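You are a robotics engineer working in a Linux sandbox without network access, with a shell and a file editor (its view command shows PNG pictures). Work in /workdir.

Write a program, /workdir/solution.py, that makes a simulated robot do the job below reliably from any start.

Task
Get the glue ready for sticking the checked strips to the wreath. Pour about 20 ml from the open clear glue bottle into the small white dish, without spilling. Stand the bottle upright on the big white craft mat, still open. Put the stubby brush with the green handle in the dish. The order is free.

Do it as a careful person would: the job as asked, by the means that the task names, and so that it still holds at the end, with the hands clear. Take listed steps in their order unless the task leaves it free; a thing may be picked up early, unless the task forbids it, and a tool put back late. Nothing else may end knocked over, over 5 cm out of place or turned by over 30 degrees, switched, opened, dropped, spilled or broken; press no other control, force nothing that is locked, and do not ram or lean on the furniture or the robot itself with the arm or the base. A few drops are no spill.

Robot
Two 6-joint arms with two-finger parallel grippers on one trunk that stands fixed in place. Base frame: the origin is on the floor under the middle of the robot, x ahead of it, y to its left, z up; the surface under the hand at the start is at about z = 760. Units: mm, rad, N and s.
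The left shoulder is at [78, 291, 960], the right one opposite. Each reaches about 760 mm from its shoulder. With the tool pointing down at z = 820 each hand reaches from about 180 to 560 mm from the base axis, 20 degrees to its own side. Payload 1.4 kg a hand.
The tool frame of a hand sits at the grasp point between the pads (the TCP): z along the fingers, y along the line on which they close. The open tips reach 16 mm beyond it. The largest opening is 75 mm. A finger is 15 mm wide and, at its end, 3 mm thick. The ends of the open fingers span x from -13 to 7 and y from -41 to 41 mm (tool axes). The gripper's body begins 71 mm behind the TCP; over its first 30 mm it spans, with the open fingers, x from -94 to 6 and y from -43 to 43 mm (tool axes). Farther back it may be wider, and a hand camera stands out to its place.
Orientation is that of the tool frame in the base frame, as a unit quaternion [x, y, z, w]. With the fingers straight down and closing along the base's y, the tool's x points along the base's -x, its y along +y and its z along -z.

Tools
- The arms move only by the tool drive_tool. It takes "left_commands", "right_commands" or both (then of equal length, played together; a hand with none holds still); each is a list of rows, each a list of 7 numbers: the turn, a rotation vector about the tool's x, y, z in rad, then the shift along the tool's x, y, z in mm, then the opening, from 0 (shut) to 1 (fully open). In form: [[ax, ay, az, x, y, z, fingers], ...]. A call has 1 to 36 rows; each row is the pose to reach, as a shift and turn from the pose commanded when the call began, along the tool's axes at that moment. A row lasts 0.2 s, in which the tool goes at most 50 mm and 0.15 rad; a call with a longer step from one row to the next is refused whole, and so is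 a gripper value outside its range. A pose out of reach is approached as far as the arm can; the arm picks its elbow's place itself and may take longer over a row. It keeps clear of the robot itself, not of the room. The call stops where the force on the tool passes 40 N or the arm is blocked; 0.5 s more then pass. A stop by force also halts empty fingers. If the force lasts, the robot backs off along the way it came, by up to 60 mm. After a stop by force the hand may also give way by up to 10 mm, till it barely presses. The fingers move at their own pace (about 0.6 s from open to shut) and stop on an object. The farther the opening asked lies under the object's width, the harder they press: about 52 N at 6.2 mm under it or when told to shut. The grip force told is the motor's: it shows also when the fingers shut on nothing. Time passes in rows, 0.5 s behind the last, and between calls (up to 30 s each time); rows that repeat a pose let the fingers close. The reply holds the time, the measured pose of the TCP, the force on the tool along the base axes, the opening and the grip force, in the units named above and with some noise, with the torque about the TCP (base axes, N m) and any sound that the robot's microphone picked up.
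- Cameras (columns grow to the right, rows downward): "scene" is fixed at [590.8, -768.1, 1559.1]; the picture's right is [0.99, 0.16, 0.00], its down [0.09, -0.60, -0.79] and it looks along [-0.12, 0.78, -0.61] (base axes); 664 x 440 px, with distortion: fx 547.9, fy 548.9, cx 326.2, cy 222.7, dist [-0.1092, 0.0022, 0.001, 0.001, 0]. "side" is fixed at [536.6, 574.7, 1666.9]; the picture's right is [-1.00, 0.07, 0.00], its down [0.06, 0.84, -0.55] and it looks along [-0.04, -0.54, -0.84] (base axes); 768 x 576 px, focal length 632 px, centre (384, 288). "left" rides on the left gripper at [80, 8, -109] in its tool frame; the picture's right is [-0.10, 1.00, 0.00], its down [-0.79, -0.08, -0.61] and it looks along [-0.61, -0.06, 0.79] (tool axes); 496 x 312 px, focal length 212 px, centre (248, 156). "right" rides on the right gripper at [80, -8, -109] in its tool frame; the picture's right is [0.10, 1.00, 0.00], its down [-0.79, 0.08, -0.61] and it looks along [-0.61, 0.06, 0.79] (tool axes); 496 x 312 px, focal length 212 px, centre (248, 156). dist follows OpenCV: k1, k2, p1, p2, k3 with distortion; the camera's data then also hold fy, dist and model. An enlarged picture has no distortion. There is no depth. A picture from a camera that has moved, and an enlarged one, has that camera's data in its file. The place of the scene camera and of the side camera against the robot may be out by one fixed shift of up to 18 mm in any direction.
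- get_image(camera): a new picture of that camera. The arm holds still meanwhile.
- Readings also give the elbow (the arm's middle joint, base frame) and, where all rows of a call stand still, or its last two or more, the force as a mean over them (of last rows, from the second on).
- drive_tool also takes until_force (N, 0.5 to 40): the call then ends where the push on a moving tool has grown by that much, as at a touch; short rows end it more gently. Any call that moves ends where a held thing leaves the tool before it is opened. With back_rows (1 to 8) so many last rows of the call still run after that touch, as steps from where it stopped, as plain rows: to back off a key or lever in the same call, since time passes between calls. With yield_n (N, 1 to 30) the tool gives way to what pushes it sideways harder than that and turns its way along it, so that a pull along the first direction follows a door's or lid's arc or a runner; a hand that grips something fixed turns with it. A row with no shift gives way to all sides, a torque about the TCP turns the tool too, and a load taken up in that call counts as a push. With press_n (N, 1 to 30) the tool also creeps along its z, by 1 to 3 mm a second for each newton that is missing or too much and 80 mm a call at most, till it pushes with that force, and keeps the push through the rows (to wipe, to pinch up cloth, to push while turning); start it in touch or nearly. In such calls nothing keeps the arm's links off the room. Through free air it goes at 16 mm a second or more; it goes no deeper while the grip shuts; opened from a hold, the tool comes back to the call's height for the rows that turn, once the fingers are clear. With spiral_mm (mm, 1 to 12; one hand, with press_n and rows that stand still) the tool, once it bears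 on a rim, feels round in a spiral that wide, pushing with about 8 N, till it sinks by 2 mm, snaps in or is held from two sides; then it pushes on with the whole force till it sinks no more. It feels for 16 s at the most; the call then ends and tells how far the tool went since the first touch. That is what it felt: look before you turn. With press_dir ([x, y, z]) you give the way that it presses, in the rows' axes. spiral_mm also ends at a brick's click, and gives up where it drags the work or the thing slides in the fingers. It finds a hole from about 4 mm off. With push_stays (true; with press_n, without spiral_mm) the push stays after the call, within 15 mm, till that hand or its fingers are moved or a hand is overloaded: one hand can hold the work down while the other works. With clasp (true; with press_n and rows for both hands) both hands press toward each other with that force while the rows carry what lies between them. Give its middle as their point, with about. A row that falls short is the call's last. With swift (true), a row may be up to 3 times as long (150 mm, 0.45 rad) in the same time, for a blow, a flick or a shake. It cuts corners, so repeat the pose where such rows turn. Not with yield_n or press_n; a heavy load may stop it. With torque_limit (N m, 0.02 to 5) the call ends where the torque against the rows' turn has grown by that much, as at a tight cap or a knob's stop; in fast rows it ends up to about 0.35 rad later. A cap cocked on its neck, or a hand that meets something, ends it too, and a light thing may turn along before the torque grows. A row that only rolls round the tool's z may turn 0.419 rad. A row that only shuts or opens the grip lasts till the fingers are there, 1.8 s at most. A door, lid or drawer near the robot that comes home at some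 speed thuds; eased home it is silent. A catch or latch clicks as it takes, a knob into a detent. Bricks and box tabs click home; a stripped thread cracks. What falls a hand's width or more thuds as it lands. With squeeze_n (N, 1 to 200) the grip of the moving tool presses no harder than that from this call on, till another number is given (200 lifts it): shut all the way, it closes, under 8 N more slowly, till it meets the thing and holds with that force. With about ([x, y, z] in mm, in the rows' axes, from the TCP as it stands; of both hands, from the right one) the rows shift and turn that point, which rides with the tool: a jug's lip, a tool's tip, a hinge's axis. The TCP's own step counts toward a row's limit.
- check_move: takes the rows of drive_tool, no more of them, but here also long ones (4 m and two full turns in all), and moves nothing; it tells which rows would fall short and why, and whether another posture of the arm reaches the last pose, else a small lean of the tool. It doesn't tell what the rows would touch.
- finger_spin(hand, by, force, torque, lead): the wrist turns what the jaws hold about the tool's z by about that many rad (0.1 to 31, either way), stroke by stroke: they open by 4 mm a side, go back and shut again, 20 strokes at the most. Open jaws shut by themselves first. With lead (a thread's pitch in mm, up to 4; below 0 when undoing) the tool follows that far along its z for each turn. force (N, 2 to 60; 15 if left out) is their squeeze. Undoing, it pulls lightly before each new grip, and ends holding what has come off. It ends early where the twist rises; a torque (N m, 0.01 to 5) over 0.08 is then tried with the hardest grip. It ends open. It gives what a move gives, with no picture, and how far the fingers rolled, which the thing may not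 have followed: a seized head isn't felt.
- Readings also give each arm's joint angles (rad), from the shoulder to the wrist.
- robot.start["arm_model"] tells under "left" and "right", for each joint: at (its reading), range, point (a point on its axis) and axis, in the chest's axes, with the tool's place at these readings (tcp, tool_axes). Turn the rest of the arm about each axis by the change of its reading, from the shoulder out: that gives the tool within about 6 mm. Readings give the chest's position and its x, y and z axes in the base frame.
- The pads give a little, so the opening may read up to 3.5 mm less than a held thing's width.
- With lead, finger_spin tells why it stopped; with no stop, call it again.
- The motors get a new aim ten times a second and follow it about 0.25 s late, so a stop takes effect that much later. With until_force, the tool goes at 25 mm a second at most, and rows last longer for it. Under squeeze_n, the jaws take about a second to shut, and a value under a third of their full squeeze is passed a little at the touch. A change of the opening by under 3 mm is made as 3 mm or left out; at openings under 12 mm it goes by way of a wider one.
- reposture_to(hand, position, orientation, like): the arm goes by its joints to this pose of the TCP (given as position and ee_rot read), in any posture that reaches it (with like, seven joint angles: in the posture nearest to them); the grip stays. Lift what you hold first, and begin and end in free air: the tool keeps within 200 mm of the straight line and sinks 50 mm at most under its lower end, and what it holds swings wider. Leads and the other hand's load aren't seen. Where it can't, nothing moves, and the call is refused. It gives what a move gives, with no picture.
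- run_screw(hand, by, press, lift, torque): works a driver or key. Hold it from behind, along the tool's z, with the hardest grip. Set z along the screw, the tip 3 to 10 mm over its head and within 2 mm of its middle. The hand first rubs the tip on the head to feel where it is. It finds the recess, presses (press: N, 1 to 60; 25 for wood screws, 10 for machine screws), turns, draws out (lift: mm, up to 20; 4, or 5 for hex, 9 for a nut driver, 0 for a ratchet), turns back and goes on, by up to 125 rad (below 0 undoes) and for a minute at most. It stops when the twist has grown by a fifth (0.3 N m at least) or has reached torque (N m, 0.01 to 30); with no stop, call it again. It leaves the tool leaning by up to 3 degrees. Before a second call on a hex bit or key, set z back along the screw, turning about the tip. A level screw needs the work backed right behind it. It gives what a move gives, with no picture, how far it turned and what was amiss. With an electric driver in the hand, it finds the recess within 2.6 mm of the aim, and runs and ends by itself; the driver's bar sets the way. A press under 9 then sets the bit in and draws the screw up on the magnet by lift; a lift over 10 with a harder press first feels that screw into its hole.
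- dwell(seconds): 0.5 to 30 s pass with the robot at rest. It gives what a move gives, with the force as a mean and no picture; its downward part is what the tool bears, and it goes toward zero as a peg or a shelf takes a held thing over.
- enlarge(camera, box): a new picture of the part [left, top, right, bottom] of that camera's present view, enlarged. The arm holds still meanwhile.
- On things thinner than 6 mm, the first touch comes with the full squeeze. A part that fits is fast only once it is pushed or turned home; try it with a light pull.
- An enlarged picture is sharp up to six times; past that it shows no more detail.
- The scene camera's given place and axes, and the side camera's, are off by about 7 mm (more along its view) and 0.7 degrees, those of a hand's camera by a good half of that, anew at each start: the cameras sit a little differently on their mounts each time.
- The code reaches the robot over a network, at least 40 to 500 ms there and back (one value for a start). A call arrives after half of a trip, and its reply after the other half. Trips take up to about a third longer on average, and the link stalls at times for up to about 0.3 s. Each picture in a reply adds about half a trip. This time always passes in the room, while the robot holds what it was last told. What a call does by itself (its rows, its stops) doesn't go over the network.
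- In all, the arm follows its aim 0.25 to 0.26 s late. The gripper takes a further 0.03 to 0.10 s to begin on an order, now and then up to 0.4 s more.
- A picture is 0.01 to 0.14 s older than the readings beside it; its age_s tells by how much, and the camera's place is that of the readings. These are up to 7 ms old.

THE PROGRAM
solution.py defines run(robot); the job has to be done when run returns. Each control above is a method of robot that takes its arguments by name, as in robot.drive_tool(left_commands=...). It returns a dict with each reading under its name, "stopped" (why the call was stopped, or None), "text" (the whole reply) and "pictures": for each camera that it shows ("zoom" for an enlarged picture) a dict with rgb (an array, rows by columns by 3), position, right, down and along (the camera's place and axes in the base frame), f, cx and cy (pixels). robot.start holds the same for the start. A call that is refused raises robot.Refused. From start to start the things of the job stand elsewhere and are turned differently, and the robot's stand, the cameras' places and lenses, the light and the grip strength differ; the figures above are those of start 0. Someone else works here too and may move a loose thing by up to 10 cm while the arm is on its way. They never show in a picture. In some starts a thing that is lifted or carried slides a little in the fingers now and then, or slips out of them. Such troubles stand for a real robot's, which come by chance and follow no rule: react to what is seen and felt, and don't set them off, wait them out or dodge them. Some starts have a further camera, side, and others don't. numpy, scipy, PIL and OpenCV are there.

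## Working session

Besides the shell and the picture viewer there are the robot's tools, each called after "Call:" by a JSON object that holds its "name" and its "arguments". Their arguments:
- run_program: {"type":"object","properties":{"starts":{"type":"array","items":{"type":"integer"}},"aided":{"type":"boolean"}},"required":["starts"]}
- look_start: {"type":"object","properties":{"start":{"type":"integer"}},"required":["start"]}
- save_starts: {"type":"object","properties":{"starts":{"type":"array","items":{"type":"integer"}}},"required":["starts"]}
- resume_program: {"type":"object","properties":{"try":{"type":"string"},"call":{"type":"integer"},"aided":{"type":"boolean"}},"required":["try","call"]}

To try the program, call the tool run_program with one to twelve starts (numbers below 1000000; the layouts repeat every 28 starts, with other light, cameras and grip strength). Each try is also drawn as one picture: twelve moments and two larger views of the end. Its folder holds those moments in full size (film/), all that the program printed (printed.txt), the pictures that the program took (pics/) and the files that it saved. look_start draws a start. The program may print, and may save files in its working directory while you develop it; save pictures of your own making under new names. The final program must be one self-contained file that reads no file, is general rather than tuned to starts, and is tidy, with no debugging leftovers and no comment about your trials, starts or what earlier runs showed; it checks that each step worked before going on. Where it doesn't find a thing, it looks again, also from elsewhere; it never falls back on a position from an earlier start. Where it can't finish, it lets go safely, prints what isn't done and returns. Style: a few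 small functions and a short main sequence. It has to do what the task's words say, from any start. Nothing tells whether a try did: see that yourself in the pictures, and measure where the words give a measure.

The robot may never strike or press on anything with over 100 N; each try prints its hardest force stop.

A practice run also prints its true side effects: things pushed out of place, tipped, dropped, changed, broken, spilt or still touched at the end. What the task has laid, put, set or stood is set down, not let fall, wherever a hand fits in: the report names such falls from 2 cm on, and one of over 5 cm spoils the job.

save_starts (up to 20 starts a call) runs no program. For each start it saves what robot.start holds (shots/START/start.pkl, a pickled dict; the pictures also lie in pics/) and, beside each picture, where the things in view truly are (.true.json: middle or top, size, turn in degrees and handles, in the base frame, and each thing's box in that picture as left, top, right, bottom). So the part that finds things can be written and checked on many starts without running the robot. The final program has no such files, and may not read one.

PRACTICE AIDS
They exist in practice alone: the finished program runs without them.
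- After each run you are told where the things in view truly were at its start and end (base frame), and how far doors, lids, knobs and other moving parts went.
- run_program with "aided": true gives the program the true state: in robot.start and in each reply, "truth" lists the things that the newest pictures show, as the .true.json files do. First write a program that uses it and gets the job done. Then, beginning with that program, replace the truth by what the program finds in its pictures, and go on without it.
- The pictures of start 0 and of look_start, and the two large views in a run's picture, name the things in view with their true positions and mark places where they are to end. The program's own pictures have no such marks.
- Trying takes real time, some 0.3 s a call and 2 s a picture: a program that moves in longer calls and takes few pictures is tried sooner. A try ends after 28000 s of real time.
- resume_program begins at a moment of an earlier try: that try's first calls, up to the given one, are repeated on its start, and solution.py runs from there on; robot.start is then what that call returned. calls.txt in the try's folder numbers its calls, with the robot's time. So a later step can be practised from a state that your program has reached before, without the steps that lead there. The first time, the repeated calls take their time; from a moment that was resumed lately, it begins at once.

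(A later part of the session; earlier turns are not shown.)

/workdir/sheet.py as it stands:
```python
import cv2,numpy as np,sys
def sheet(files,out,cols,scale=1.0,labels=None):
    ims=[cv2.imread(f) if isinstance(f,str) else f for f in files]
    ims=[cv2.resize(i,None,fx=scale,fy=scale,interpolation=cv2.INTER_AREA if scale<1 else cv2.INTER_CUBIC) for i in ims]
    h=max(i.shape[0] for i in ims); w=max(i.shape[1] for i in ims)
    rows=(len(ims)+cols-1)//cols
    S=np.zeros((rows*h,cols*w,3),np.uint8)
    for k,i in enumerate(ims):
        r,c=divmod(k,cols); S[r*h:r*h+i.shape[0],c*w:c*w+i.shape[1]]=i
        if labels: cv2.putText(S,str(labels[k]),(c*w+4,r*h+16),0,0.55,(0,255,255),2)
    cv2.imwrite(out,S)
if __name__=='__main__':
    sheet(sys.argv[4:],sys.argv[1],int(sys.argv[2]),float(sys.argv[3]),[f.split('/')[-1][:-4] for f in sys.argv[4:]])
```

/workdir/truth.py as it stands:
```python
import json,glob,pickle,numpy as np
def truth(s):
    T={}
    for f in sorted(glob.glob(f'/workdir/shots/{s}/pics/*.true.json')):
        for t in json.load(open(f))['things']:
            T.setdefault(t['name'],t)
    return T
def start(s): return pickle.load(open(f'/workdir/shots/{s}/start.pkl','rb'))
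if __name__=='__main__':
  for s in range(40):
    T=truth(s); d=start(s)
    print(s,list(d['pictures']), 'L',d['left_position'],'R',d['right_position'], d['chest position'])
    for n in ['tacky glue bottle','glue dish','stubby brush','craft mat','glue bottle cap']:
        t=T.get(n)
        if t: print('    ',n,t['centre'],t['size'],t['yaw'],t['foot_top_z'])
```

Call:
{"name": "run_program", "arguments": {"starts": [0], "aided": true}}

```text
start 0: the program ran to its end; ended at 4 s after 11 calls; force stops 0; side effects: none; picture: runs/003_start0/film.png
truly, at the start (base frame, mm): tacky glue bottle middle [399.0, -186.0, 818.0], turned 26.0 degrees; glue dish middle [399.0, 126.0, 775.0], turned 29.0 degrees; craft mat middle [783.0, 52.0, 761.0], turned -90.0 degrees; stubby brush middle [381.0, -19.0, 767.0], turned -60.0 degrees; glue bottle cap middle [350.0, -280.0, 779.0], turned -90.0 degrees; spring clamp middle [493.0, 205.0, 765.0], turned -75.0 degrees; fifth clamp jaw middle [505.0, 212.0, 765.0], turned to -0.0 degrees (shut 0.0, open 34.0); spring clamp middle [513.0, 270.0, 765.0], turned -24.0 degrees; fourth clamp jaw middle [515.0, 283.0, 765.0], turned to -0.0 degrees (shut 0.0, open 34.0); spring clamp middle [506.0, 323.0, 765.0], turned 22.0 degrees; third clamp jaw middle [498.0, 334.0, 765.0], turned to -0.0 degrees (shut 0.0, open 34.0); spring clamp middle [512.0, 379.0, 765.0], turned -12.0 degrees; second clamp jaw middle [511.0, 393.0, 765.0], turned to -0.0 degrees (shut 0.0, open 34.0); glue stick middle [573.0, -348.0, 774.0], slid to 0.0 (shut 0.0, open 60.0); spring clamp middle [510.0, 428.0, 765.0], turned 10.0 degrees; first clamp jaw middle [504.0, 441.0, 765.0], turned to -0.0 degrees (shut 0.0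, open 34.0)
truly, at the end (base frame, mm): tacky glue bottle middle [399.0, -186.0, 818.0], turned 26.0 degrees; glue dish middle [399.0, 126.0, 775.0], turned 29.0 degrees; craft mat middle [783.0, 52.0, 761.0], turned -90.0 degrees; stubby brush middle [381.0, -19.0, 767.0], turned -60.0 degrees; glue bottle cap middle [350.0, -280.0, 779.0], turned -90.0 degrees; spring clamp middle [493.0, 205.0, 765.0], turned -75.0 degrees; fifth clamp jaw middle [505.0, 212.0, 765.0], turned to -0.0 degrees (shut 0.0, open 34.0); spring clamp middle [513.0, 270.0, 765.0], turned -24.0 degrees; fourth clamp jaw middle [515.0, 283.0, 765.0], turned to -0.0 degrees (shut 0.0, open 34.0); spring clamp middle [506.0, 323.0, 765.0], turned 22.0 degrees; third clamp jaw middle [498.0, 334.0, 765.0], turned to -0.0 degrees (shut 0.0, open 34.0); glue stick middle [573.0, -348.0, 774.0], slid to 0.0 (shut 0.0, open 60.0); spring clamp middle [512.0, 379.0, 765.0], turned -12.0 degrees; second clamp jaw middle [511.0, 393.0, 765.0], turned to -0.0 degrees (shut 0.0, open 34.0); glue gun switch middle [624.0, -427.0, 789.0], slid to -0.0 (shut 0.0, open 6.0); sponge middle [510.0, -725.0, 776.0]
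truly, parts that move: fifth clamp jaw turns from 0 (shut) to 34 (open) degrees: -0 at the start, -0 to -0 on the way, -0 at the end; fourth clamp jaw turns from 0 (shut) to 34 (open) degrees: -0 at the start, -0 to -0 on the way, -0 at the end; third clamp jaw turns from 0 (shut) to 34 (open) degrees: -0 at the start, -0 to -0 on the way, -0 at the end; second clamp jaw turns from 0 (shut) to 34 (open) degrees: -0 at the start, -0 to -0 on the way, -0 at the end; glue stick slides from 0 (shut) to 60 (open) mm: 0 at the start, 0 to 0 on the way, 0 at the end; first clamp jaw turns from 0 (shut) to 34 (open) degrees: -0 at the start, -0 to -0 on the way, -0 at the end; glue gun switch slides from 0 (shut) to 6 (open) mm: -0 at the start, -0 to -0 on the way, -0 at the end
.0, 'shut_open': [0.0, 34.0]}, {'name': 'spring clamp', 'centre': [513.0, 270.0, 765.0], 'size': [59.0, 13.0, 11.0], 'yaw': -24.0, 'tilt': 0, 'foot_top_z': [760.0, 771.0]}, {'name': 'fourth clamp jaw', 'centre': [515.0, 283.0, 765.0], 'moves': 'turns', 'axis': [0.0, 0.0, 1.0], 'pivot': [517.0, 275.0, 765.0], 'now': -0.0, 'shut_open': [0.0, 34.0]}, {'name': 'spring clamp', 'centre': [506.0, 323.0, 765.0], 'size': [59.0, 13.0, 11.0], 'yaw': 22.0, 'tilt': 0, 'foot_top_z': [760.0, 771.0]}, {'name': 'third clamp jaw', 'centre': [498.0, 334.0, 765.0], 'moves': 'turns', 'axis': [0.0, 0.0, 1.0], 'pivot': [505.0, 330.0, 765.0], 'now': -0.0, 'shut_open': [0.0, 34.0]}, {'name': 'glue stick', 'centre': [573.0, -348.0, 774.0], 'moves': 'slides', 'axis': [0.99, 0.1, 0.0], 'now': 0.0, 'shut_open': [0.0, 60.0]}, {'name': 'spring clamp', 'centre': [512.0, 379.0, 765.0], 'size': [59.0, 13.0, 11.0], 'yaw': -12.0, 'tilt': 0, 'foot_top_z': [760.0, 771.0]}, {'name': 'second clamp jaw', 'centre': [511.0, 393.0, 765.0], 'moves':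 'turns', 'axis': [0.0, 0.0, 1.0], 'pivot': [515.0, 385.0, 765.0], 'now': -0.0, 'shut_open': [0.0, 34.0]}, {'name': 'sponge', 'centre': [510.0, -725.0, 776.0], 'corners': [[544.0, -767.0, 763.0], [536.0, -678.0, 763.0], [476.0, -683.0, 777.0], [484.0, -772.0, 789.0]], 'top_z': 792.0}, {'name': 'spring clamp', 'centre': [510.0, 428.0, 765.0], 'size': [59.0, 13.0, 11.0], 'yaw': 10.0, 'tilt': 0, 'foot_top_z': [760.0, 771.0]}], 'pictures': {}}
time: 3.5
left_position: [288.1, 167.5, 999.9]
left_ee_rot: [0.001, 1.0, -0.003, 0.0]
left_ft_force: [0.1, -0.5, -0.3]
left_mean force: [0.19, -0.13, -0.05]
left_ft_torque: [-0.01, 0.01, 0.0]
left_gripper_width: 74.9
left_grip_force: 0.2
left_joint angles: [0.45, 0.115, 0.0, 1.625, 1.398, 1.564, 0.449]
left_elbow: [104.9, 277.9, 1222.1]
right_position: [269.8, -453.3, 959.2]
right_ee_rot: [0.002, 1.0, -0.008, 0.003]
right_ft_force: [0.4, -0.9, 1.5]
right_mean force: [0.18, -0.63, 1.56]
right_ft_torque: [0.0, 0.03, 0.0]
right_gripper_width: 74.9
right_grip_force: 0.0
right_joint angles: [-0.538, 0.084, 0.0, 1.819, 1.225, 1.58, -0.536]
right_elbow: [96.0, -321.8, 1223.0]
chest position: [0.0, -0.0, 959.9]
chest axes: [[1.0, 0.0, 0.0], [0.0, 1.0, 0.0], [0.0, 0.0, 1.0]]
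taken
{'position': array([ 189.8, -458.2, 1067.8]), 'right': array([-0.0953,  0.9953, -0.0156]), 'down': array([0.7828, 0.0846, 0.6164]), 'along': array([ 0.6148,  0.0465, -0.7873]), 'f': 440.3, 'cx': 139.8, 'cy': 116.5, 'age_s': 0.026, 'rgb': (312, 496, 3)}
```

```bash
cd /workdir; ls -R runs/003_start0 | head -60; cut -c1-700 runs/003_start0/printed.txt | head -70; cat runs/003_start0/calls.txt; python3 sheet.py v/a.png 3 0.8 $(ls runs/003_start0/pics/*zoom.png)
```

```text
runs/003_start0:
calls.txt
film
film.png
pics
printed.txt
solution.py

runs/003_start0/film:
00_0s.png
01_0s.png
02_0s.png
03_0s.png
04_0s.png
05_0s.png
06_4s.png
07_4s.png
08_4s.png
09_4s.png
10_4s.png
11_4s.png

runs/003_start0/pics:
000_left.json
000_left.png
000_right.json
000_right.png
000_scene.json
000_scene.png
000_side.json
000_side.png
001_zoom.json
001_zoom.png
002_zoom.json
002_zoom.png
003_zoom.json
003_zoom.png
004_zoom.json
004_zoom.png
005_zoom.json
005_zoom.png
006_zoom.json
006_zoom.png
010_right.json
010_right.png
011_zoom.json
011_zoom.png
dict_keys(['stopped', 'text', 'time', 'left_position', 'left_ee_rot', 'left_ft_force', 'left_ft_torque', 'left_gripper_width', 'left_grip_force', 'left_joint angles', 'left_elbow', 'right_position', 'right_ee_rot', 'right_ft_force', 'right_ft_torque', 'right_gripper_width', 'right_grip_force', 'right_joint angles', 'right_elbow', 'chest position', 'chest axes', 'truth', 'pictures', 'arm_model'])
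[{'name': 'tacky glue bottle', 'centre': [399.0, -186.0, 818.0], 'size': [45.0, 45.0, 116.0], 'yaw': 26.0, 'tilt': 0, 'foot_top_z': [760.0, 876.0]}, {'name': 'glue dish', 'centre': [399.0, 126.0, 775.0], 'size': [76.0, 74.0, 29.0], 'yaw': 29.0, 'tilt': 0, 'foot_top_z': [760.0, 789.0]}, {'name': 'craft mat', 'centre': [783.0, 52.0, 761.0], 'size': [638.0, 429.0, 2.0], 'yaw': -90.0, 'tilt': 0, 'foot_top_z': [760.0, 762.0]}, {'name': 'stubby brush', 'centre': [381.0, -19.0, 767.0], 'size': [69.0, 29.0, 14.0], 'yaw': -60.0, 'tilt': 0, 'foot_top_z': [760.0, 774.0]}, {'name': 'glue bottle cap', 'centre': [350.0, -280.0, 779.0], 'size': [26.0, 26.0, 38.0], 'yaw': -90.0, 'tilt': 0, 'foot_top_z': [76
scene tacky glue bottle 268.27494503046285 349.8710778353956 {'position': array([ 590.8, -768.1, 1559.1]), 'right': array([0.9879, 0.1551, 0.    ]), 'down': array([ 0.0948, -0.6034, -0.7918]), 'along': array([-0.1228,  0.7822, -0.6108]), 'f': 2619.4, 'cx': 614.0, 'cy': -388.8, 'age_s': 0.047, 'rgb': (441, 664, 3)}
scene glue dish 303.0507393099544 251.53528513549793 {'position': array([ 590.8, -768.1, 1559.1]), 'right': array([0.9879, 0.1551, 0.    ]), 'down': array([ 0.0948, -0.6034, -0.7918]), 'along': array([-0.1228,  0.7822, -0.6108]), 'f': 2677.9, 'cx': 445.8, 'cy': 81.5, 'age_s': 0.037, 'rgb': (441, 664, 3)}
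scene stubby brush 280.784773021686 300.2763884473755 {'position': array([ 590.8, -768.1, 1559.1]), 'right': array([0.9879, 0.1551, 0.    ]), 'down': array([ 0.0948, -0.6034, -0.7918]), 'along': array([-0.1228,  0.7822, -0.6108]), 'f': 2657.2, 'cx': 558.1, 'cy': -156.5, 'age_s': 0.05, 'rgb': (441, 664, 3)}
side tacky glue bottle 432.72431139051656 186.85904701636883 {'position': array([ 536.6,  574.7, 1666.9]), 'right': array([-0.9978,  0.0659,  0.    ]), 'down': array([ 0.0552,  0.8364, -0.5453]), 'along': array([-0.0359, -0.5442, -0.8382]), 'f': 4043.9, 'cx': 76.8, 'cy': 940.8, 'age_s': 0.028, 'rgb': (576, 768, 3)}
side glue dish 452.2977891699131 353.5950649553107 {'position': array([ 536.6,  574.7, 1666.9]), 'right': array([-0.9978,  0.0659,  0.    ]), 'down': array([ 0.0552,  0.8364, -0.5453]), 'along': array([-0.0359, -0.5442, -0.8382]), 'f': 4043.9, 'cx': -51.2, 'cy': -128.0, 'age_s': 0.051, 'rgb': (576, 768, 3)}
side stubby brush 451.7618891846465 279.5719360301029 {'position': array([ 536.6,  574.7, 1666.9]), 'right': array([-0.9978,  0.0659,  0.    ]), 'down': array([ 0.0552,  0.8364, -0.5453]), 'along': array([-0.0359, -0.5442, -0.8382]), 'f': 4043.9, 'cx': -44.8, 'cy': 345.6, 'age_s': 0.027, 'rgb': (576, 768, 3)}
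6.40 times; it has an f, cx and cy of its own
dict_keys(['stopped', 'text', '6.40 times; it has an f, cx and cy of its own', 'truth', 'pictures'])
time: 1.9
left_position: [288.1, 167.5, 999.9]
left_ee_rot: [0.001, 1.0, -0.003, 0.0]
left_ft_force: [0.9, 0.3, -0.7]
left_ft_torque: [0.02, 0.02, 0.0]
left_gripper_width: 74.9
left_grip_force: 0.0
left_joint angles: [0.45, 0.115, 0.0, 1.625, 1.398, 1.564, 0.449]
left_elbow: [104.9, 277.9, 1222.1]
right_position: [269.8, -453.4, 959.3]
right_ee_rot: [0.002, 1.0, -0.008, 0.003]
right_ft_force: [1.1, -1.3, 3.0]
right_ft_torque: [0.05, 0.08, 0.01]
right_gripper_width: 74.9
right_grip_force: 0.2
right_joint angles: [-0.538, 0.084, 0.0, 1.819, 1.225, 1.58, -0.536]
right_elbow: [96.0, -321.8, 1223.0]
right joints allow a turn about the tool's z of: [2.793, -1.571]
chest position: [0.0, -0.0, 959.9]
chest axes: [[1.0, 0.0, 0.0], [0.0, 1.0, 0.0], [0.0, 0.0, 1.0]]
dict_keys(['stopped', 'text', 'time', 'left_position', 'left_ee_rot', 'left_ft_force', 'left_ft_torque', 'left_gripper_width', 'left_grip_force', 'left_joint angles', 'left_elbow', 'right_position', 'right_ee_rot', 'right_ft_force', 'right_ft_torque', 'right_gripper_width', 'right_grip_force', 'right_joint angles', 'right_elbow', "right joints allow a turn about the tool's z of", 'chest position', 'chest axes', 'truth', 'pictures']) dict_keys([])
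{'stopped': None, 'text': 'right hand would fall short: row 1 (row 1: joint 4 at its end (1 is at the shoulder); short by 317.0 mm and 0.0 rad; no clear posture reaches the last pose from here)', 'right hand would fall short': 'row 1 (row 1: joint 4 at its end (1 is at the shoulder); short by 317.0 mm and 0.0 rad; no clear posture reaches the last pose from here)', 'truth': [{'name': 'tacky glue bottle', 'centre': [399.0, -186.0, 818.0], 'size': [45.0, 45.0, 116.0], 'yaw': 26.0, 'tilt': 0, 'foot_top_z': [760.0, 876.0]}, {'name': 'glue dish', 'centre': [399.0, 126.0, 775.0], 'size': [76.0, 74.0, 29.0], 'yaw': 29.0, 'tilt': 0, 'foot_top_z': [760.0, 789.0]}, {'name': 'craft mat', 'centre': [783
time: 3.5
left_position: [288.1, 167.5, 999.9]
left_ee_rot: [0.001, 1.0, -0.003, 0.0]
left_ft_force: [0.1, -0.5, -0.3]
left_mean force: [0.19, -0.13, -0.05]
left_ft_torque: [-0.01, 0.01, 0.0]
left_gripper_width: 74.9
left_grip_force: 0.2
left_joint angles: [0.45, 0.115, 0.0, 1.625, 1.398, 1.564, 0.449]
left_elbow: [104.9, 277.9, 1222.1]
right_position: [269.8, -453.3, 959.2]
right_ee_rot: [0.002, 1.0, -0.008, 0.003]
right_ft_force: [0.4, -0.9, 1.5]
right_mean force: [0.18, -0.63, 1.56]
right_ft_torque: [0.0, 0.03, 0.0]
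right_gripper_width: 74.9
right_grip_force: 0.0
right_joint angles: [-0.538, 0.084, 0.0, 1.819, 1.225, 1.58, -0.536]
right_elbow: [96.0, -321.8, 1223.0]
chest position: [0.0, -0.0, 959.9]
chest axes: [[1.0, 0.0, 0.0], [0.0, 1.0, 0.0], [0.0, 0.0, 1.0]]
taken
{'position': array([ 189.8, -458.2, 1067.8]), 'right': array([-0.0953,  0.9953, -0.0156]), 'down': array([0.7828, 0.0846, 0.6164]), 'along': array([ 0.6148,  0.0465, -0.7873]), 'f': 440.3, 'cx': 139.8, 'cy': 116.5, 'age_s': 0.026, 'rgb': (312, 496, 3)}
1 0.1 s enlarge
2 0.2 s enlarge
3 0.3 s enlarge
4 0.3 s enlarge
5 0.4 s enlarge
6 0.5 s enlarge
7 1.9 s drive_tool
8 2.0 s check_move
9 3.5 s dwell
10 3.6 s get_image
11 3.7 s enlarge
```

View /workdir/v/a.png

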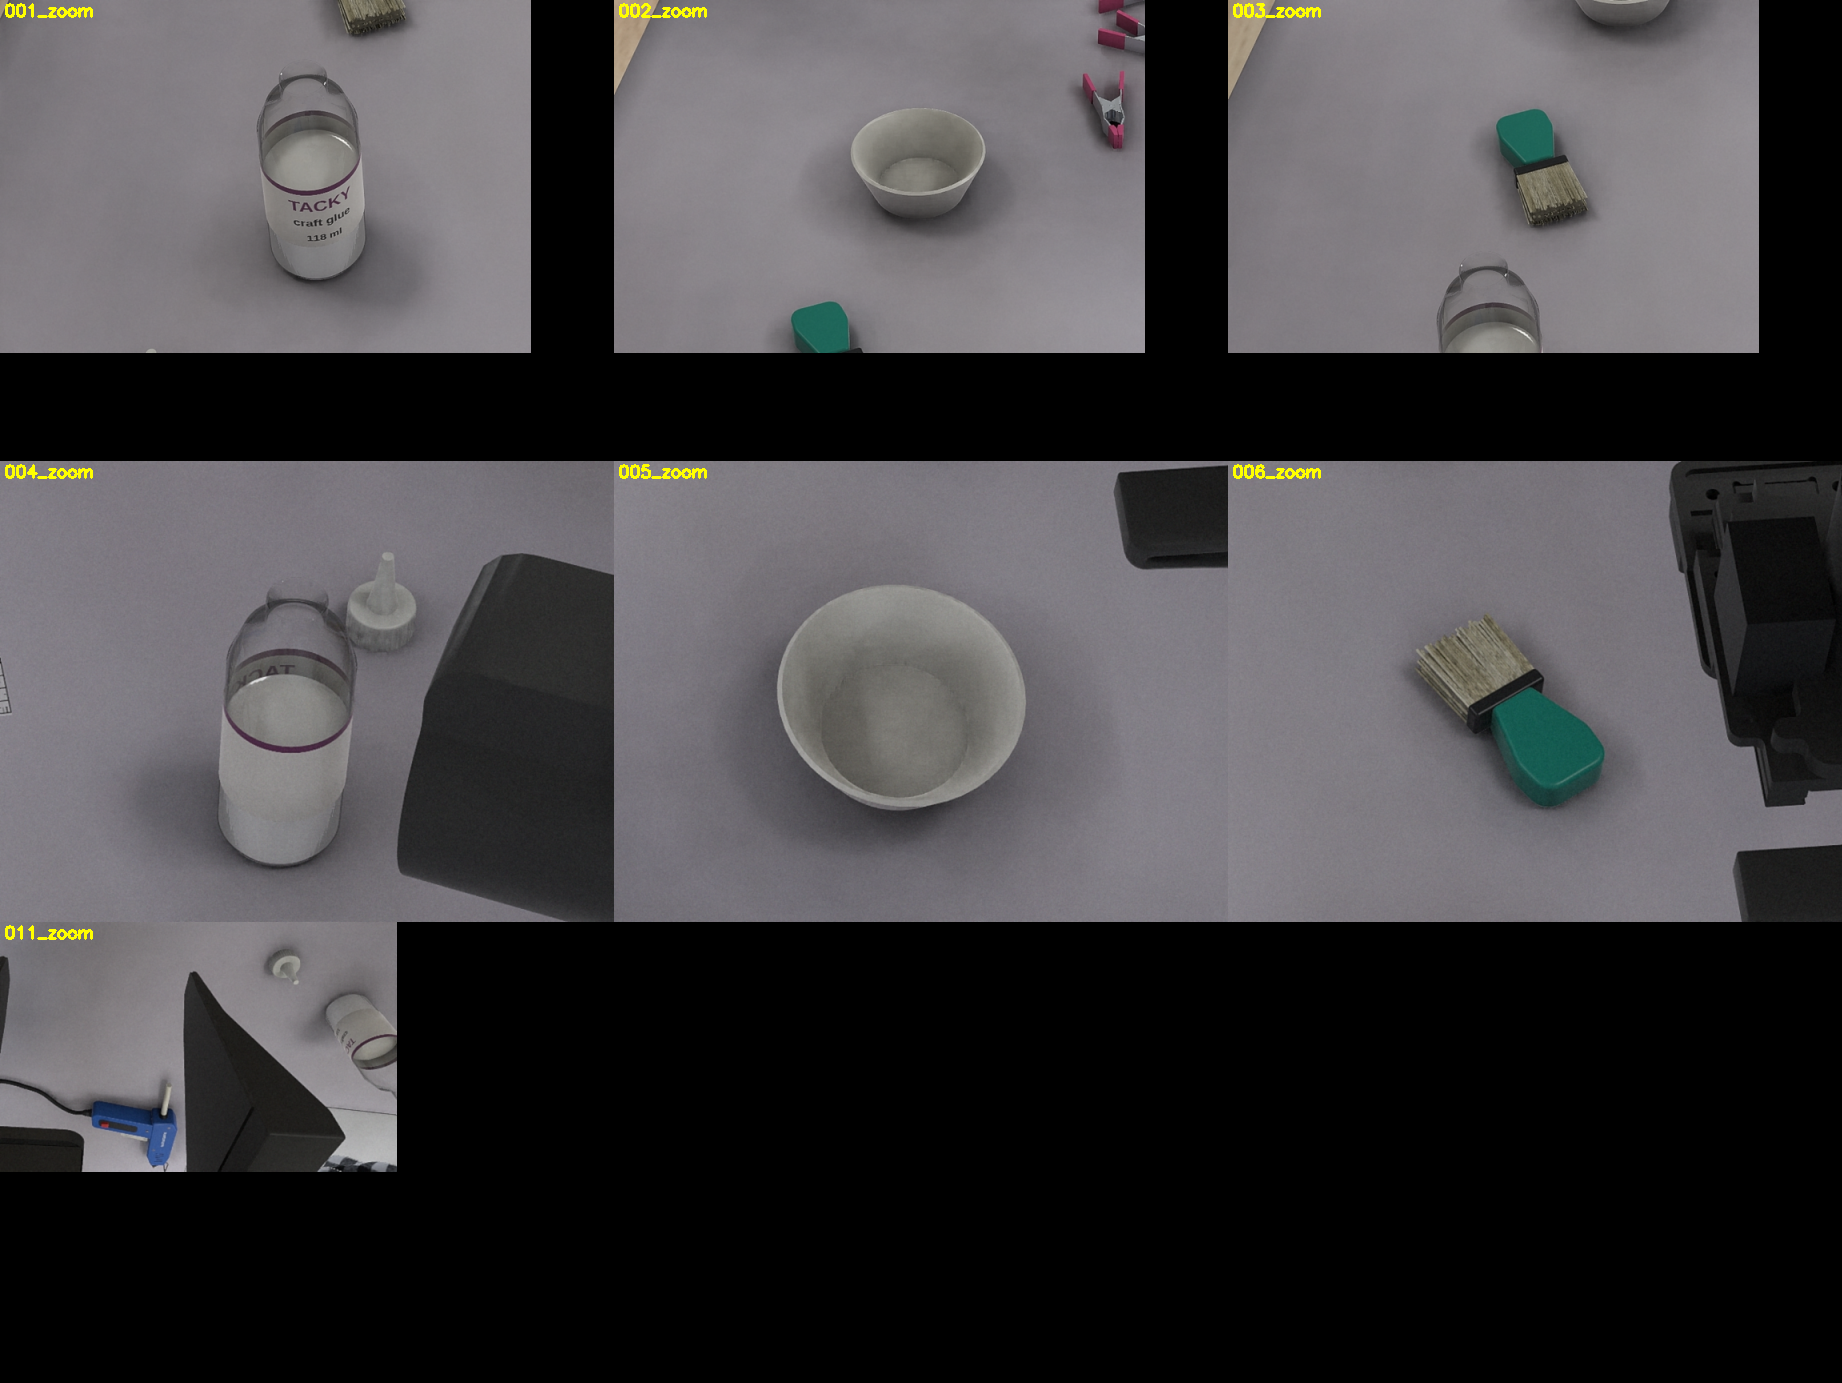

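```bash
cd /workdir; cat > kin0.py <<'E'
import numpy as np
from scipy.spatial.transform import Rotation as Rot
from truth import *
np.set_printoptions(precision=2,suppress=True,linewidth=150)
def fk(m,q):
    R=np.eye(3);t=np.zeros(3);pts=[];ax=[]
    for i in range(7):
        a=np.array(m['axis'][i]);p=np.array(m['point'][i])
        pts.append(R@p+t);ax.append(R@a)
        if np.linalg.norm(a)<.5: continue
        r=Rot.from_rotvec(a/np.linalg.norm(a)*(q[i]-m['at'][i])).as_matrix()
        t=R@(p-r@p)+t;R=R@r
    return R@np.array(m['tcp'])+t,R@np.array(m['tool_axes']).T,np.array(pts),np.array(ax)
if __name__=='__main__':
  for s in (0,1,9):
    d=start(s)
    for h in('left','right'):
        m=d['arm_model'][h]
        p,R,pts,ax=fk(m,[0,0,0,np.pi/2,0,np.pi/2,0])
        print(s,h,p);print(R);print(np.c_[pts,ax])
E
python3 kin0.py | head -50; python3 - <<'E'
import cv2
im=cv2.imread('/workdir/shots/21/pics/000_scene.png'); cv2.imwrite('/workdir/v/a.png',cv2.resize((255*(im/255.)**0.6).astype('uint8'),None,fx=2.5,fy=2.5,interpolation=cv2.INTER_CUBIC))
im=cv2.imread('/workdir/shots/21/pics/000_side.png'); cv2.imwrite('/workdir/v/b.png',cv2.resize((255*(im/255.)**0.6).astype('uint8'),None,fx=2,fy=2,interpolation=cv2.INTER_CUBIC))
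E
```

```text
0 left [565.28 299.95 279.96]
[[-0. -0.  1.]
 [ 0.  1.  0.]
 [-1.  0. -0.]]
[[ 60.   300.   -40.9    0.     0.    -1.  ]
 [ 79.99 299.99   0.     0.     1.     0.  ]
 [ 79.99 299.99   0.     0.     0.     0.  ]
 [ 79.97 299.94 264.04   0.     1.     0.  ]
 [325.01 299.98 323.94   0.     1.    -0.  ]
 [398.96 299.97 363.41   0.    -0.     1.  ]
 [434.21 299.96 323.96  -1.    -0.     0.  ]]
0 right [ 565.42 -300.    279.91]
[[-0.  0.  1.]
 [-0.  1. -0.]
 [-1. -0. -0.]]
[[  60.   -300.    -40.9     0.      0.      1.  ]
 [  80.   -299.95    0.     -0.      1.      0.  ]
 [  80.   -299.95    0.      0.      0.      0.  ]
 [  79.98 -299.97  263.99   -0.      1.      0.  ]
 [ 325.04 -299.97  324.04   -0.      1.      0.  ]
 [ 399.09 -300.01  363.53   -0.     -0.     -1.  ]
 [ 434.35 -299.95  324.      1.     -0.     -0.  ]]
1 left [565.24 299.99 279.92]
[[-0. -0.  1.]
 [-0.  1.  0.]
 [-1. -0. -0.]]
[[ 60.   300.   -40.9    0.     0.    -1.  ]
 [ 79.98 300.01   0.     0.     1.     0.  ]
 [ 79.98 300.01   0.     0.     0.     0.  ]
 [ 80.   299.96 263.96   0.     1.     0.  ]
 [325.03 300.04 323.95   0.     1.     0.  ]
 [398.97 300.   363.38   0.    -0.     1.  ]
 [434.33 300.05 323.93  -1.    -0.     0.  ]]
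1 right [ 565.29 -300.    280.04]
[[ 0.  0.  1.]
 [-0.  1. -0.]
 [-1. -0.  0.]]
[[  60.   -300.    -40.9     0.      0.      1.  ]
 [  79.97 -300.01    0.      0.      1.      0.  ]
 [  79.97 -300.01    0.      0.      0.      0.  ]
 [  80.01 -300.01  263.98    0.      1.     -0.  ]
 [ 324.98 -299.95  324.      0.      1.      0.  ]
 [ 398.99 -300.01  363.57    0.     -0.     -1.  ]
 [ 434.28 -300.05  324.03    1.     -0.      0.  ]]
9 left [565.29 299.96 279.99]
[[ 0.  0.  1.]
 [ 0.  1. -0.]
 [-1.  0.  0.]]
[[ 60.   300.   -40.9    0.     0.    -1.  ]
 [ 80.   300.02   0.     0.     1.     0.  ]
```

View /workdir/v/a.png

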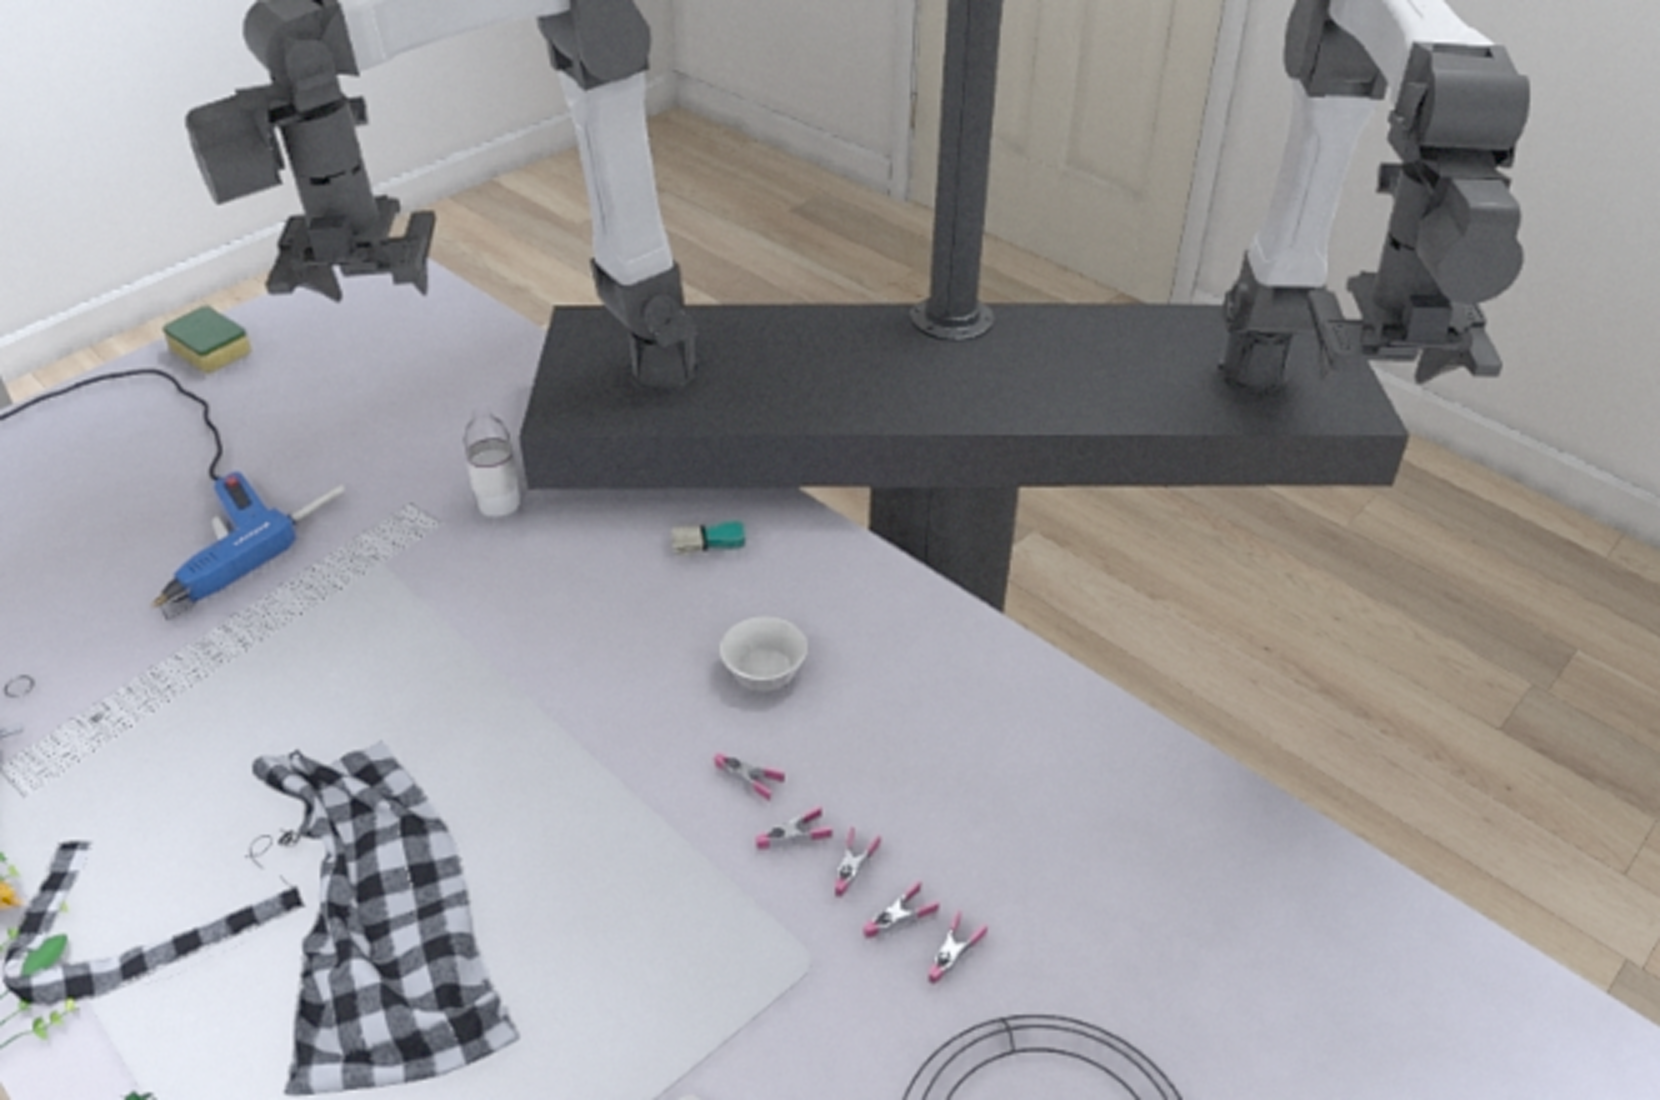

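View /workdir/v/b.png

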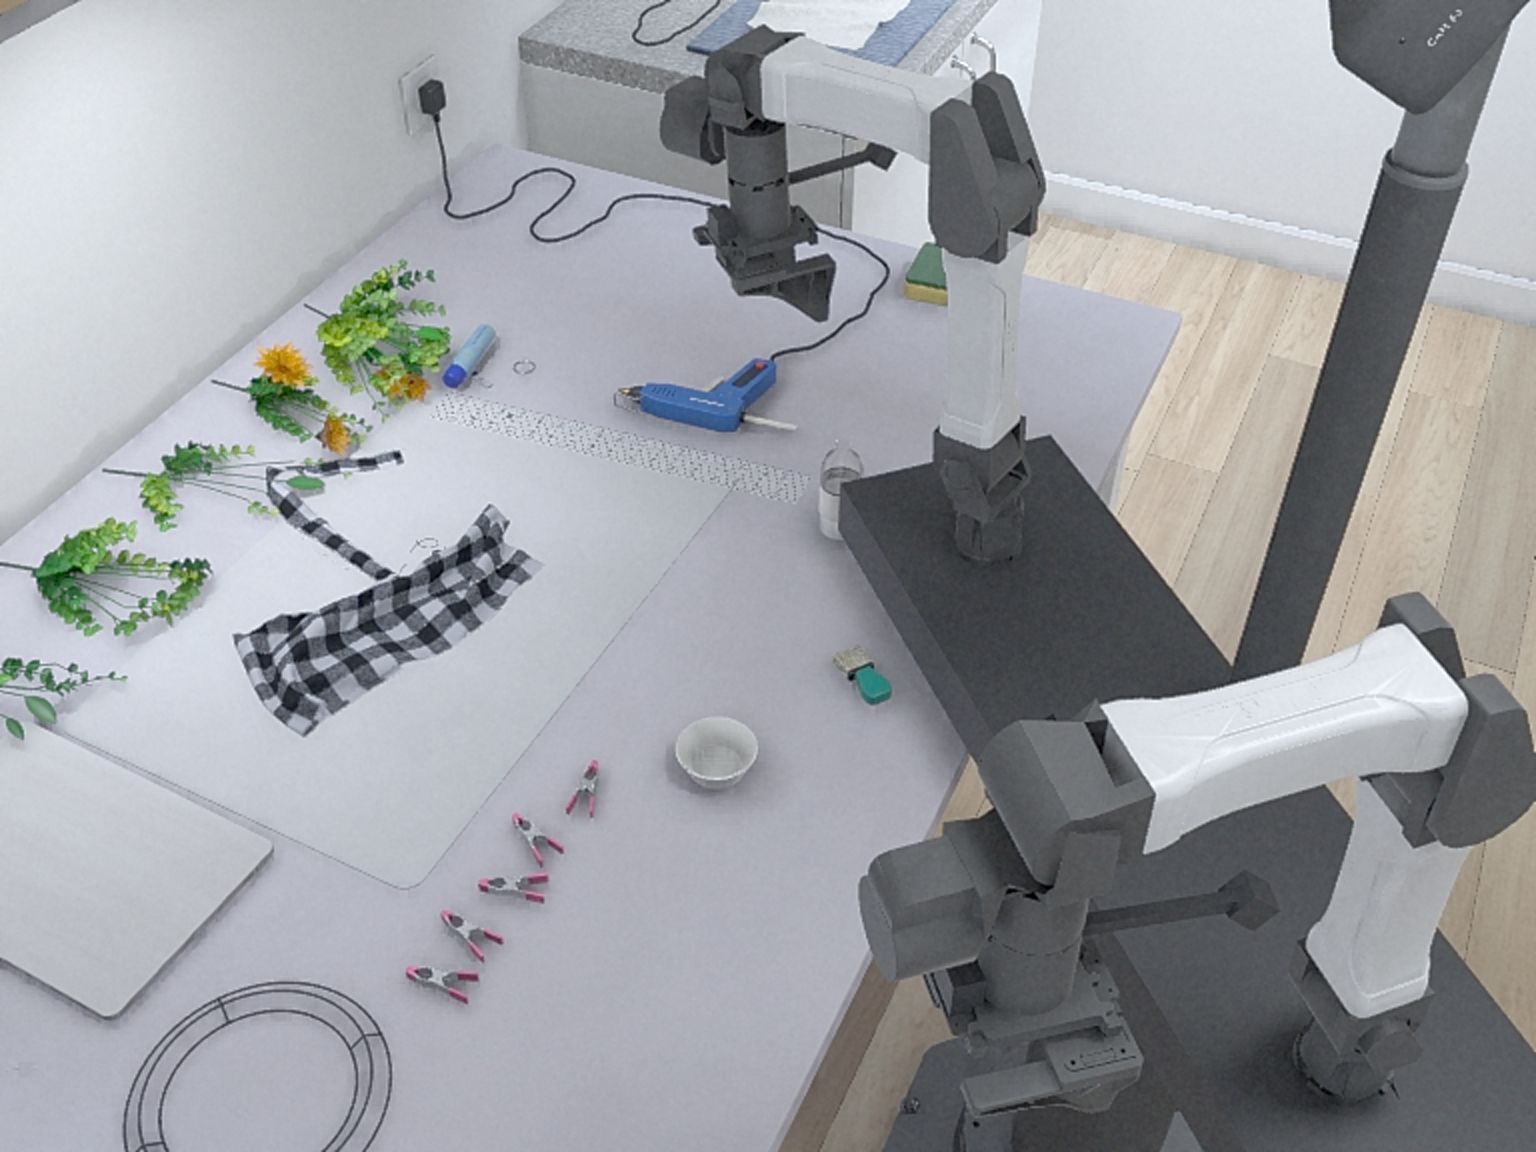

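```bash
cd /workdir; cat > geo.py <<'E'
import numpy as np,cv2,json
np.set_printoptions(precision=2,suppress=True,linewidth=170)
def cam(f):
    c={k:(np.array(v) if isinstance(v,list) else v) for k,v in json.load(open(f[:-4]+'.json')).items()}
    c['rgb']=cv2.imread(f)[:,:,::-1].copy()
    return c
def proj(c,P):
    d=np.array(P,float)-c['position']
    z=d@c['along'];x,y=d@c['right']/z,d@c['down']/z
    if 'dist' in c:
        k=c['dist']; r=x*x+y*y; s=1+k[0]*r+k[1]*r*r+k[4]*r**3
        x,y=x*s+2*k[2]*x*y+k[3]*(r+2*x*x),y*s+k[2]*(r+2*y*y)+2*k[3]*x*y
    return np.stack([c['cx']+c['f']*x,c['cy']+c.get('fy',c['f'])*y],-1)
def ray(c,u,v):
    x,y=(u-c['cx'])/c['f'],(v-c['cy'])/c.get('fy',c['f'])
    if 'dist' in c:
        x,y=cv2.undistortPoints(np.array([[[x,y]]],float),np.eye(3),np.array(c['dist'],float))[0,0]
    return c['along']+x*c['right']+y*c['down']
def onz(c,u,v,z):
    r=ray(c,u,v);return c['position']+r*(z-c['position'][2])/r[2]
E
python3 - <<'E'
from geo import *
c=cam('shots/21/pics/000_scene.png');d=cam('shots/21/pics/000_side.png')
for z in (893,):
    for p in [(555,306),(522,436),(1407,435)]: print(onz(c,p[0]/2.5,p[1]/2.5,z))
    for p in [(840,484),(1051,436)]: print('side',onz(d,p[0]/2,p[1]/2,z))
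for z in (843,833,823):
    for p in [(528,488),(1392,484)]: print(z,onz(c,p[0]/2.5,p[1]/2.5,z))
import glob
for s in range(40):
    out=[]
    for n in('scene','side'):
        c=cam(f'shots/{s}/pics/000_{n}.png');out.append(f"{c['position'].round()} el {np.degrees(np.arcsin(-c['along'][2])):.0f} f {c['f']:.0f} {c['rgb'].shape[:2]} {'dist' in c}")
    c=cam(f'shots/{s}/pics/000_left.png')
    print(s,*out,c['f'],c['rgb'].shape[:2],'dist' in c)
E
python3 - <<'E'
import cv2
for i,n in ((1,'a'),(4,'b')):
    im=cv2.imread(f'/workdir/runs/003_start0/pics/00{i}_zoom.png')
    im=im[40:380,260:520] if i==1 else im[120:540,240:540]
    im=cv2.resize(im,None,fx=3.3 if i==1 else 2.7,fy=3.3 if i==1 else 2.7,interpolation=cv2.INTER_CUBIC)
    cv2.imwrite(f'/workdir/v/{n}.png',cv2.convertScaleAbs(im,alpha=1.9,beta=-110))
E
python3 sheet.py v/c.png 2 1 v/a.png v/b.png
```

```text
[ -23.97 -426.05  893.  ]
[ 204.04 -425.5   893.  ]
[208.75 392.46 893.  ]
side [ 185.16 -391.49  893.  ]
side [ -46.17 -389.38  893.  ]
843 [ 217.33 -424.8   843.  ]
843 [218.85 388.36 843.  ]
833 [ 204.69 -428.04  833.  ]
833 [206.23 395.43 833.  ]
823 [ 192.06 -431.29  823.  ]
823 [193.62 402.5  823.  ]
0 [ 591. -768. 1559.] el 38 f 548 (440, 664) True [ 537.  575. 1667.] el 57 f 632 (576, 768) False 211.7 (312, 496) False
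1 [ 505. -832. 1497.] el 38 f 476 (440, 664) True [ 843.  869. 1498.] el 36 f 788 (576, 768) False 211.7 (312, 496) False
2 [ 900. -703. 1466.] el 31 f 548 (440, 664) True [1072. -126. 1752.] el 50 f 787 (576, 768) False 211.7 (312, 496) False
3 [1198.  152. 1751.] el 50 f 528 (440, 664) True [ 647. -478. 1749.] el 58 f 752 (576, 768) False 211.7 (312, 496) False
4 [ 926.  649. 1661.] el 45 f 536 (440, 664) True [  597. -1231.  2193.] el 46 f 791 (576, 768) False 211.7 (312, 496) False
5 [ 654. -785. 1503.] el 33 f 548 (440, 664) True [ 622.  757. 1500.] el 43 f 619 (576, 768) False 211.7 (312, 496) False
6 [ 731.  740. 1684.] el 49 f 534 (440, 664) True [ 798. -477. 1787.] el 53 f 791 (576, 768) False 211.7 (312, 496) False
7 [1045.  665. 2006.] el 50 f 548 (440, 664) True [ 975. -417. 1736.] el 49 f 779 (576, 768) False 211.7 (312, 496) False
8 [ 628. -803. 1527.] el 38 f 548 (440, 664) True [ 627.  633. 1525.] el 45 f 621 (576, 768) False 211.7 (312, 496) False
9 [ 654. -436. 1596.] el 42 f 528 (440, 664) True [1076.  -23. 1597.] el 38 f 791 (576, 768) False 211.7 (312, 496) False
10 [ 954. -347. 1746.] el 52 f 548 (440, 664) True [ 622.  817. 1514.] el 38 f 770 (576, 768) False 211.7 (312, 496) False
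11 [ 843.  619. 1641.] el 46 f 506 (440, 664) True [ 950. -582. 1635.] el 43 f 791 (576, 768) False 211.7 (312, 496) False
12 [1023. -599. 1585.] el 38 f 548 (440, 664) True [  482. -1054.  1812.] el 41 f 791 (576, 768) False 211.7 (312, 496) False
13 [ 746. -643. 1692.] el 46 f 548 (440, 664) True [1046.  622. 1952.] el 50 f 791 (576, 768) False 211.7 (312, 496) False
14 [ 633. -815. 1470.] el 36 f 528 (440, 664) True [ 130. -535. 1635.] el 54 f 540 (576, 768) False 211.7 (312, 496) False
15 [1059.  649. 1948.] el 50 f 548 (440, 664) True [ 886. -710. 1582.] el 37 f 788 (576, 768) False 211.7 (312, 496) False
16 [ 838. -520. 1699.] el 49 f 548 (440, 664) True [ 883.  546. 1733.] el 51 f 695 (576, 768) False 211.7 (312, 496) False
17 [ 965.  755. 1561.] el 40 f 548 (440, 664) True [ 911. -586. 1561.] el 39 f 791 (576, 768) False 211.7 (312, 496) False
18 [-248. -960. 1447.] el 33 f 508 (440, 664) True [1559.  184. 1612.] el 30 f 791 (576, 768) False 211.7 (312, 496) False
19 [1023. -724. 1533.] el 35 f 441 (440, 664) True [1261.  172. 1736.] el 48 f 791 (576, 768) False 211.7 (312, 496) False
20 [ 406.  748. 1615.] el 48 f 523 (440, 664) True [ 959. -594. 1548.] el 39 f 791 (576, 768) False 211.7 (312, 496) False
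21 [1213. -169. 1631.] el 41 f 548 (440, 664) True [ 656.  712. 1905.] el 44 f 791 (576, 768) False 211.7 (312, 496) False
22 [1366. -202. 1500.] el 33 f 548 (440, 664) True [ 602. -719. 1459.] el 36 f 663 (576, 768) False 211.7 (312, 496) False
23 [ 534. -715. 1686.] el 49 f 548 (440, 664) True [ 759.  739. 1950.] el 53 f 791 (576, 768) False 211.7 (312, 496) False
24 [ 429. -481. 1607.] el 43 f 531 (440, 664) True [1104.   40. 1528.] el 34 f 791 (576, 768) False 211.7 (312, 496) False
25 [ 718. -752. 1444.] el 31 f 548 (440, 664) True [ 603.  980. 1442.] el 34 f 791 (576, 768) False 211.7 (312, 496) False
26 [ 842. -321. 1780.] el 54 f 548 (440, 664) True [ 855.  513. 1780.] el 53 f 712 (576, 768) False 211.7 (312, 496) False
27 [  88. 1082. 1603.] el 44 f 548 (440, 664) True [ 854. -243. 1602.] el 44 f 750 (576, 768) False 211.7 (312, 496) False
28 [  676. -1103.  1628.] el 34 f 548 (440, 664) True [ 477.  907. 1451.] el 35 f 761 (576, 768) False 211.7 (312, 496) False
29 [  333. -1110.  1692.] el 35 f 548 (440, 664) True [ 960.  812. 1496.] el 35 f 791 (576, 768) False 211.7 (312, 496) False
30 [ 718. 1149. 1696.] el 37 f 548 (440, 664) True [ 686. -754. 1502.] el 35 f 791 (576, 768) False 211.7 (312, 496) False
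31 [1250.   84. 1710.] el 47 f 548 (440, 664) True [ 574. -635. 1604.] el 46 f 740 (576, 768) False 211.7 (312, 496) False
32 [ 680. -540. 1777.] el 55 f 548 (440, 664) True [1043.  282. 1778.] el 52 f 710 (576, 768) False 211.7 (312, 496) False
33 [  20. 1058. 1806.] el 43 f 548 (440, 664) True [ 540. -786. 1438.] el 36 f 596 (576, 768) False 211.7 (312, 496) False
34 [ 852.  834. 1530.] el 39 f 548 (440, 664) True [ 513. -797. 1529.] el 39 f 625 (576, 768) False 211.7 (312, 496) False
35 [ 896.  775. 1467.] el 34 f 548 (440, 664) True [  71. -770. 1467.] el 34 f 614 (576, 768) False 211.7 (312, 496) False
36 [ 916. -568. 1617.] el 42 f 548 (440, 664) True [  331. -1140.  1606.] el 33 f 791 (576, 768) False 211.7 (312, 496) False
37 [ 933. -159. 1661.] el 45 f 548 (440, 664) True [ 987. -804. 2189.] el 46 f 791 (576, 768) False 211.7 (312, 496) False
38 [ 868.  599. 1643.] el 46 f 548 (440, 664) True [ 867. -662. 1579.] el 41 f 791 (576, 768) False 211.7 (312, 496) False
39 [ 749. -871. 1451.] el 31 f 548 (440, 664) True [ 864.  636. 1468.] el 38 f 681 (576, 768) False 211.7 (312, 496) False
```

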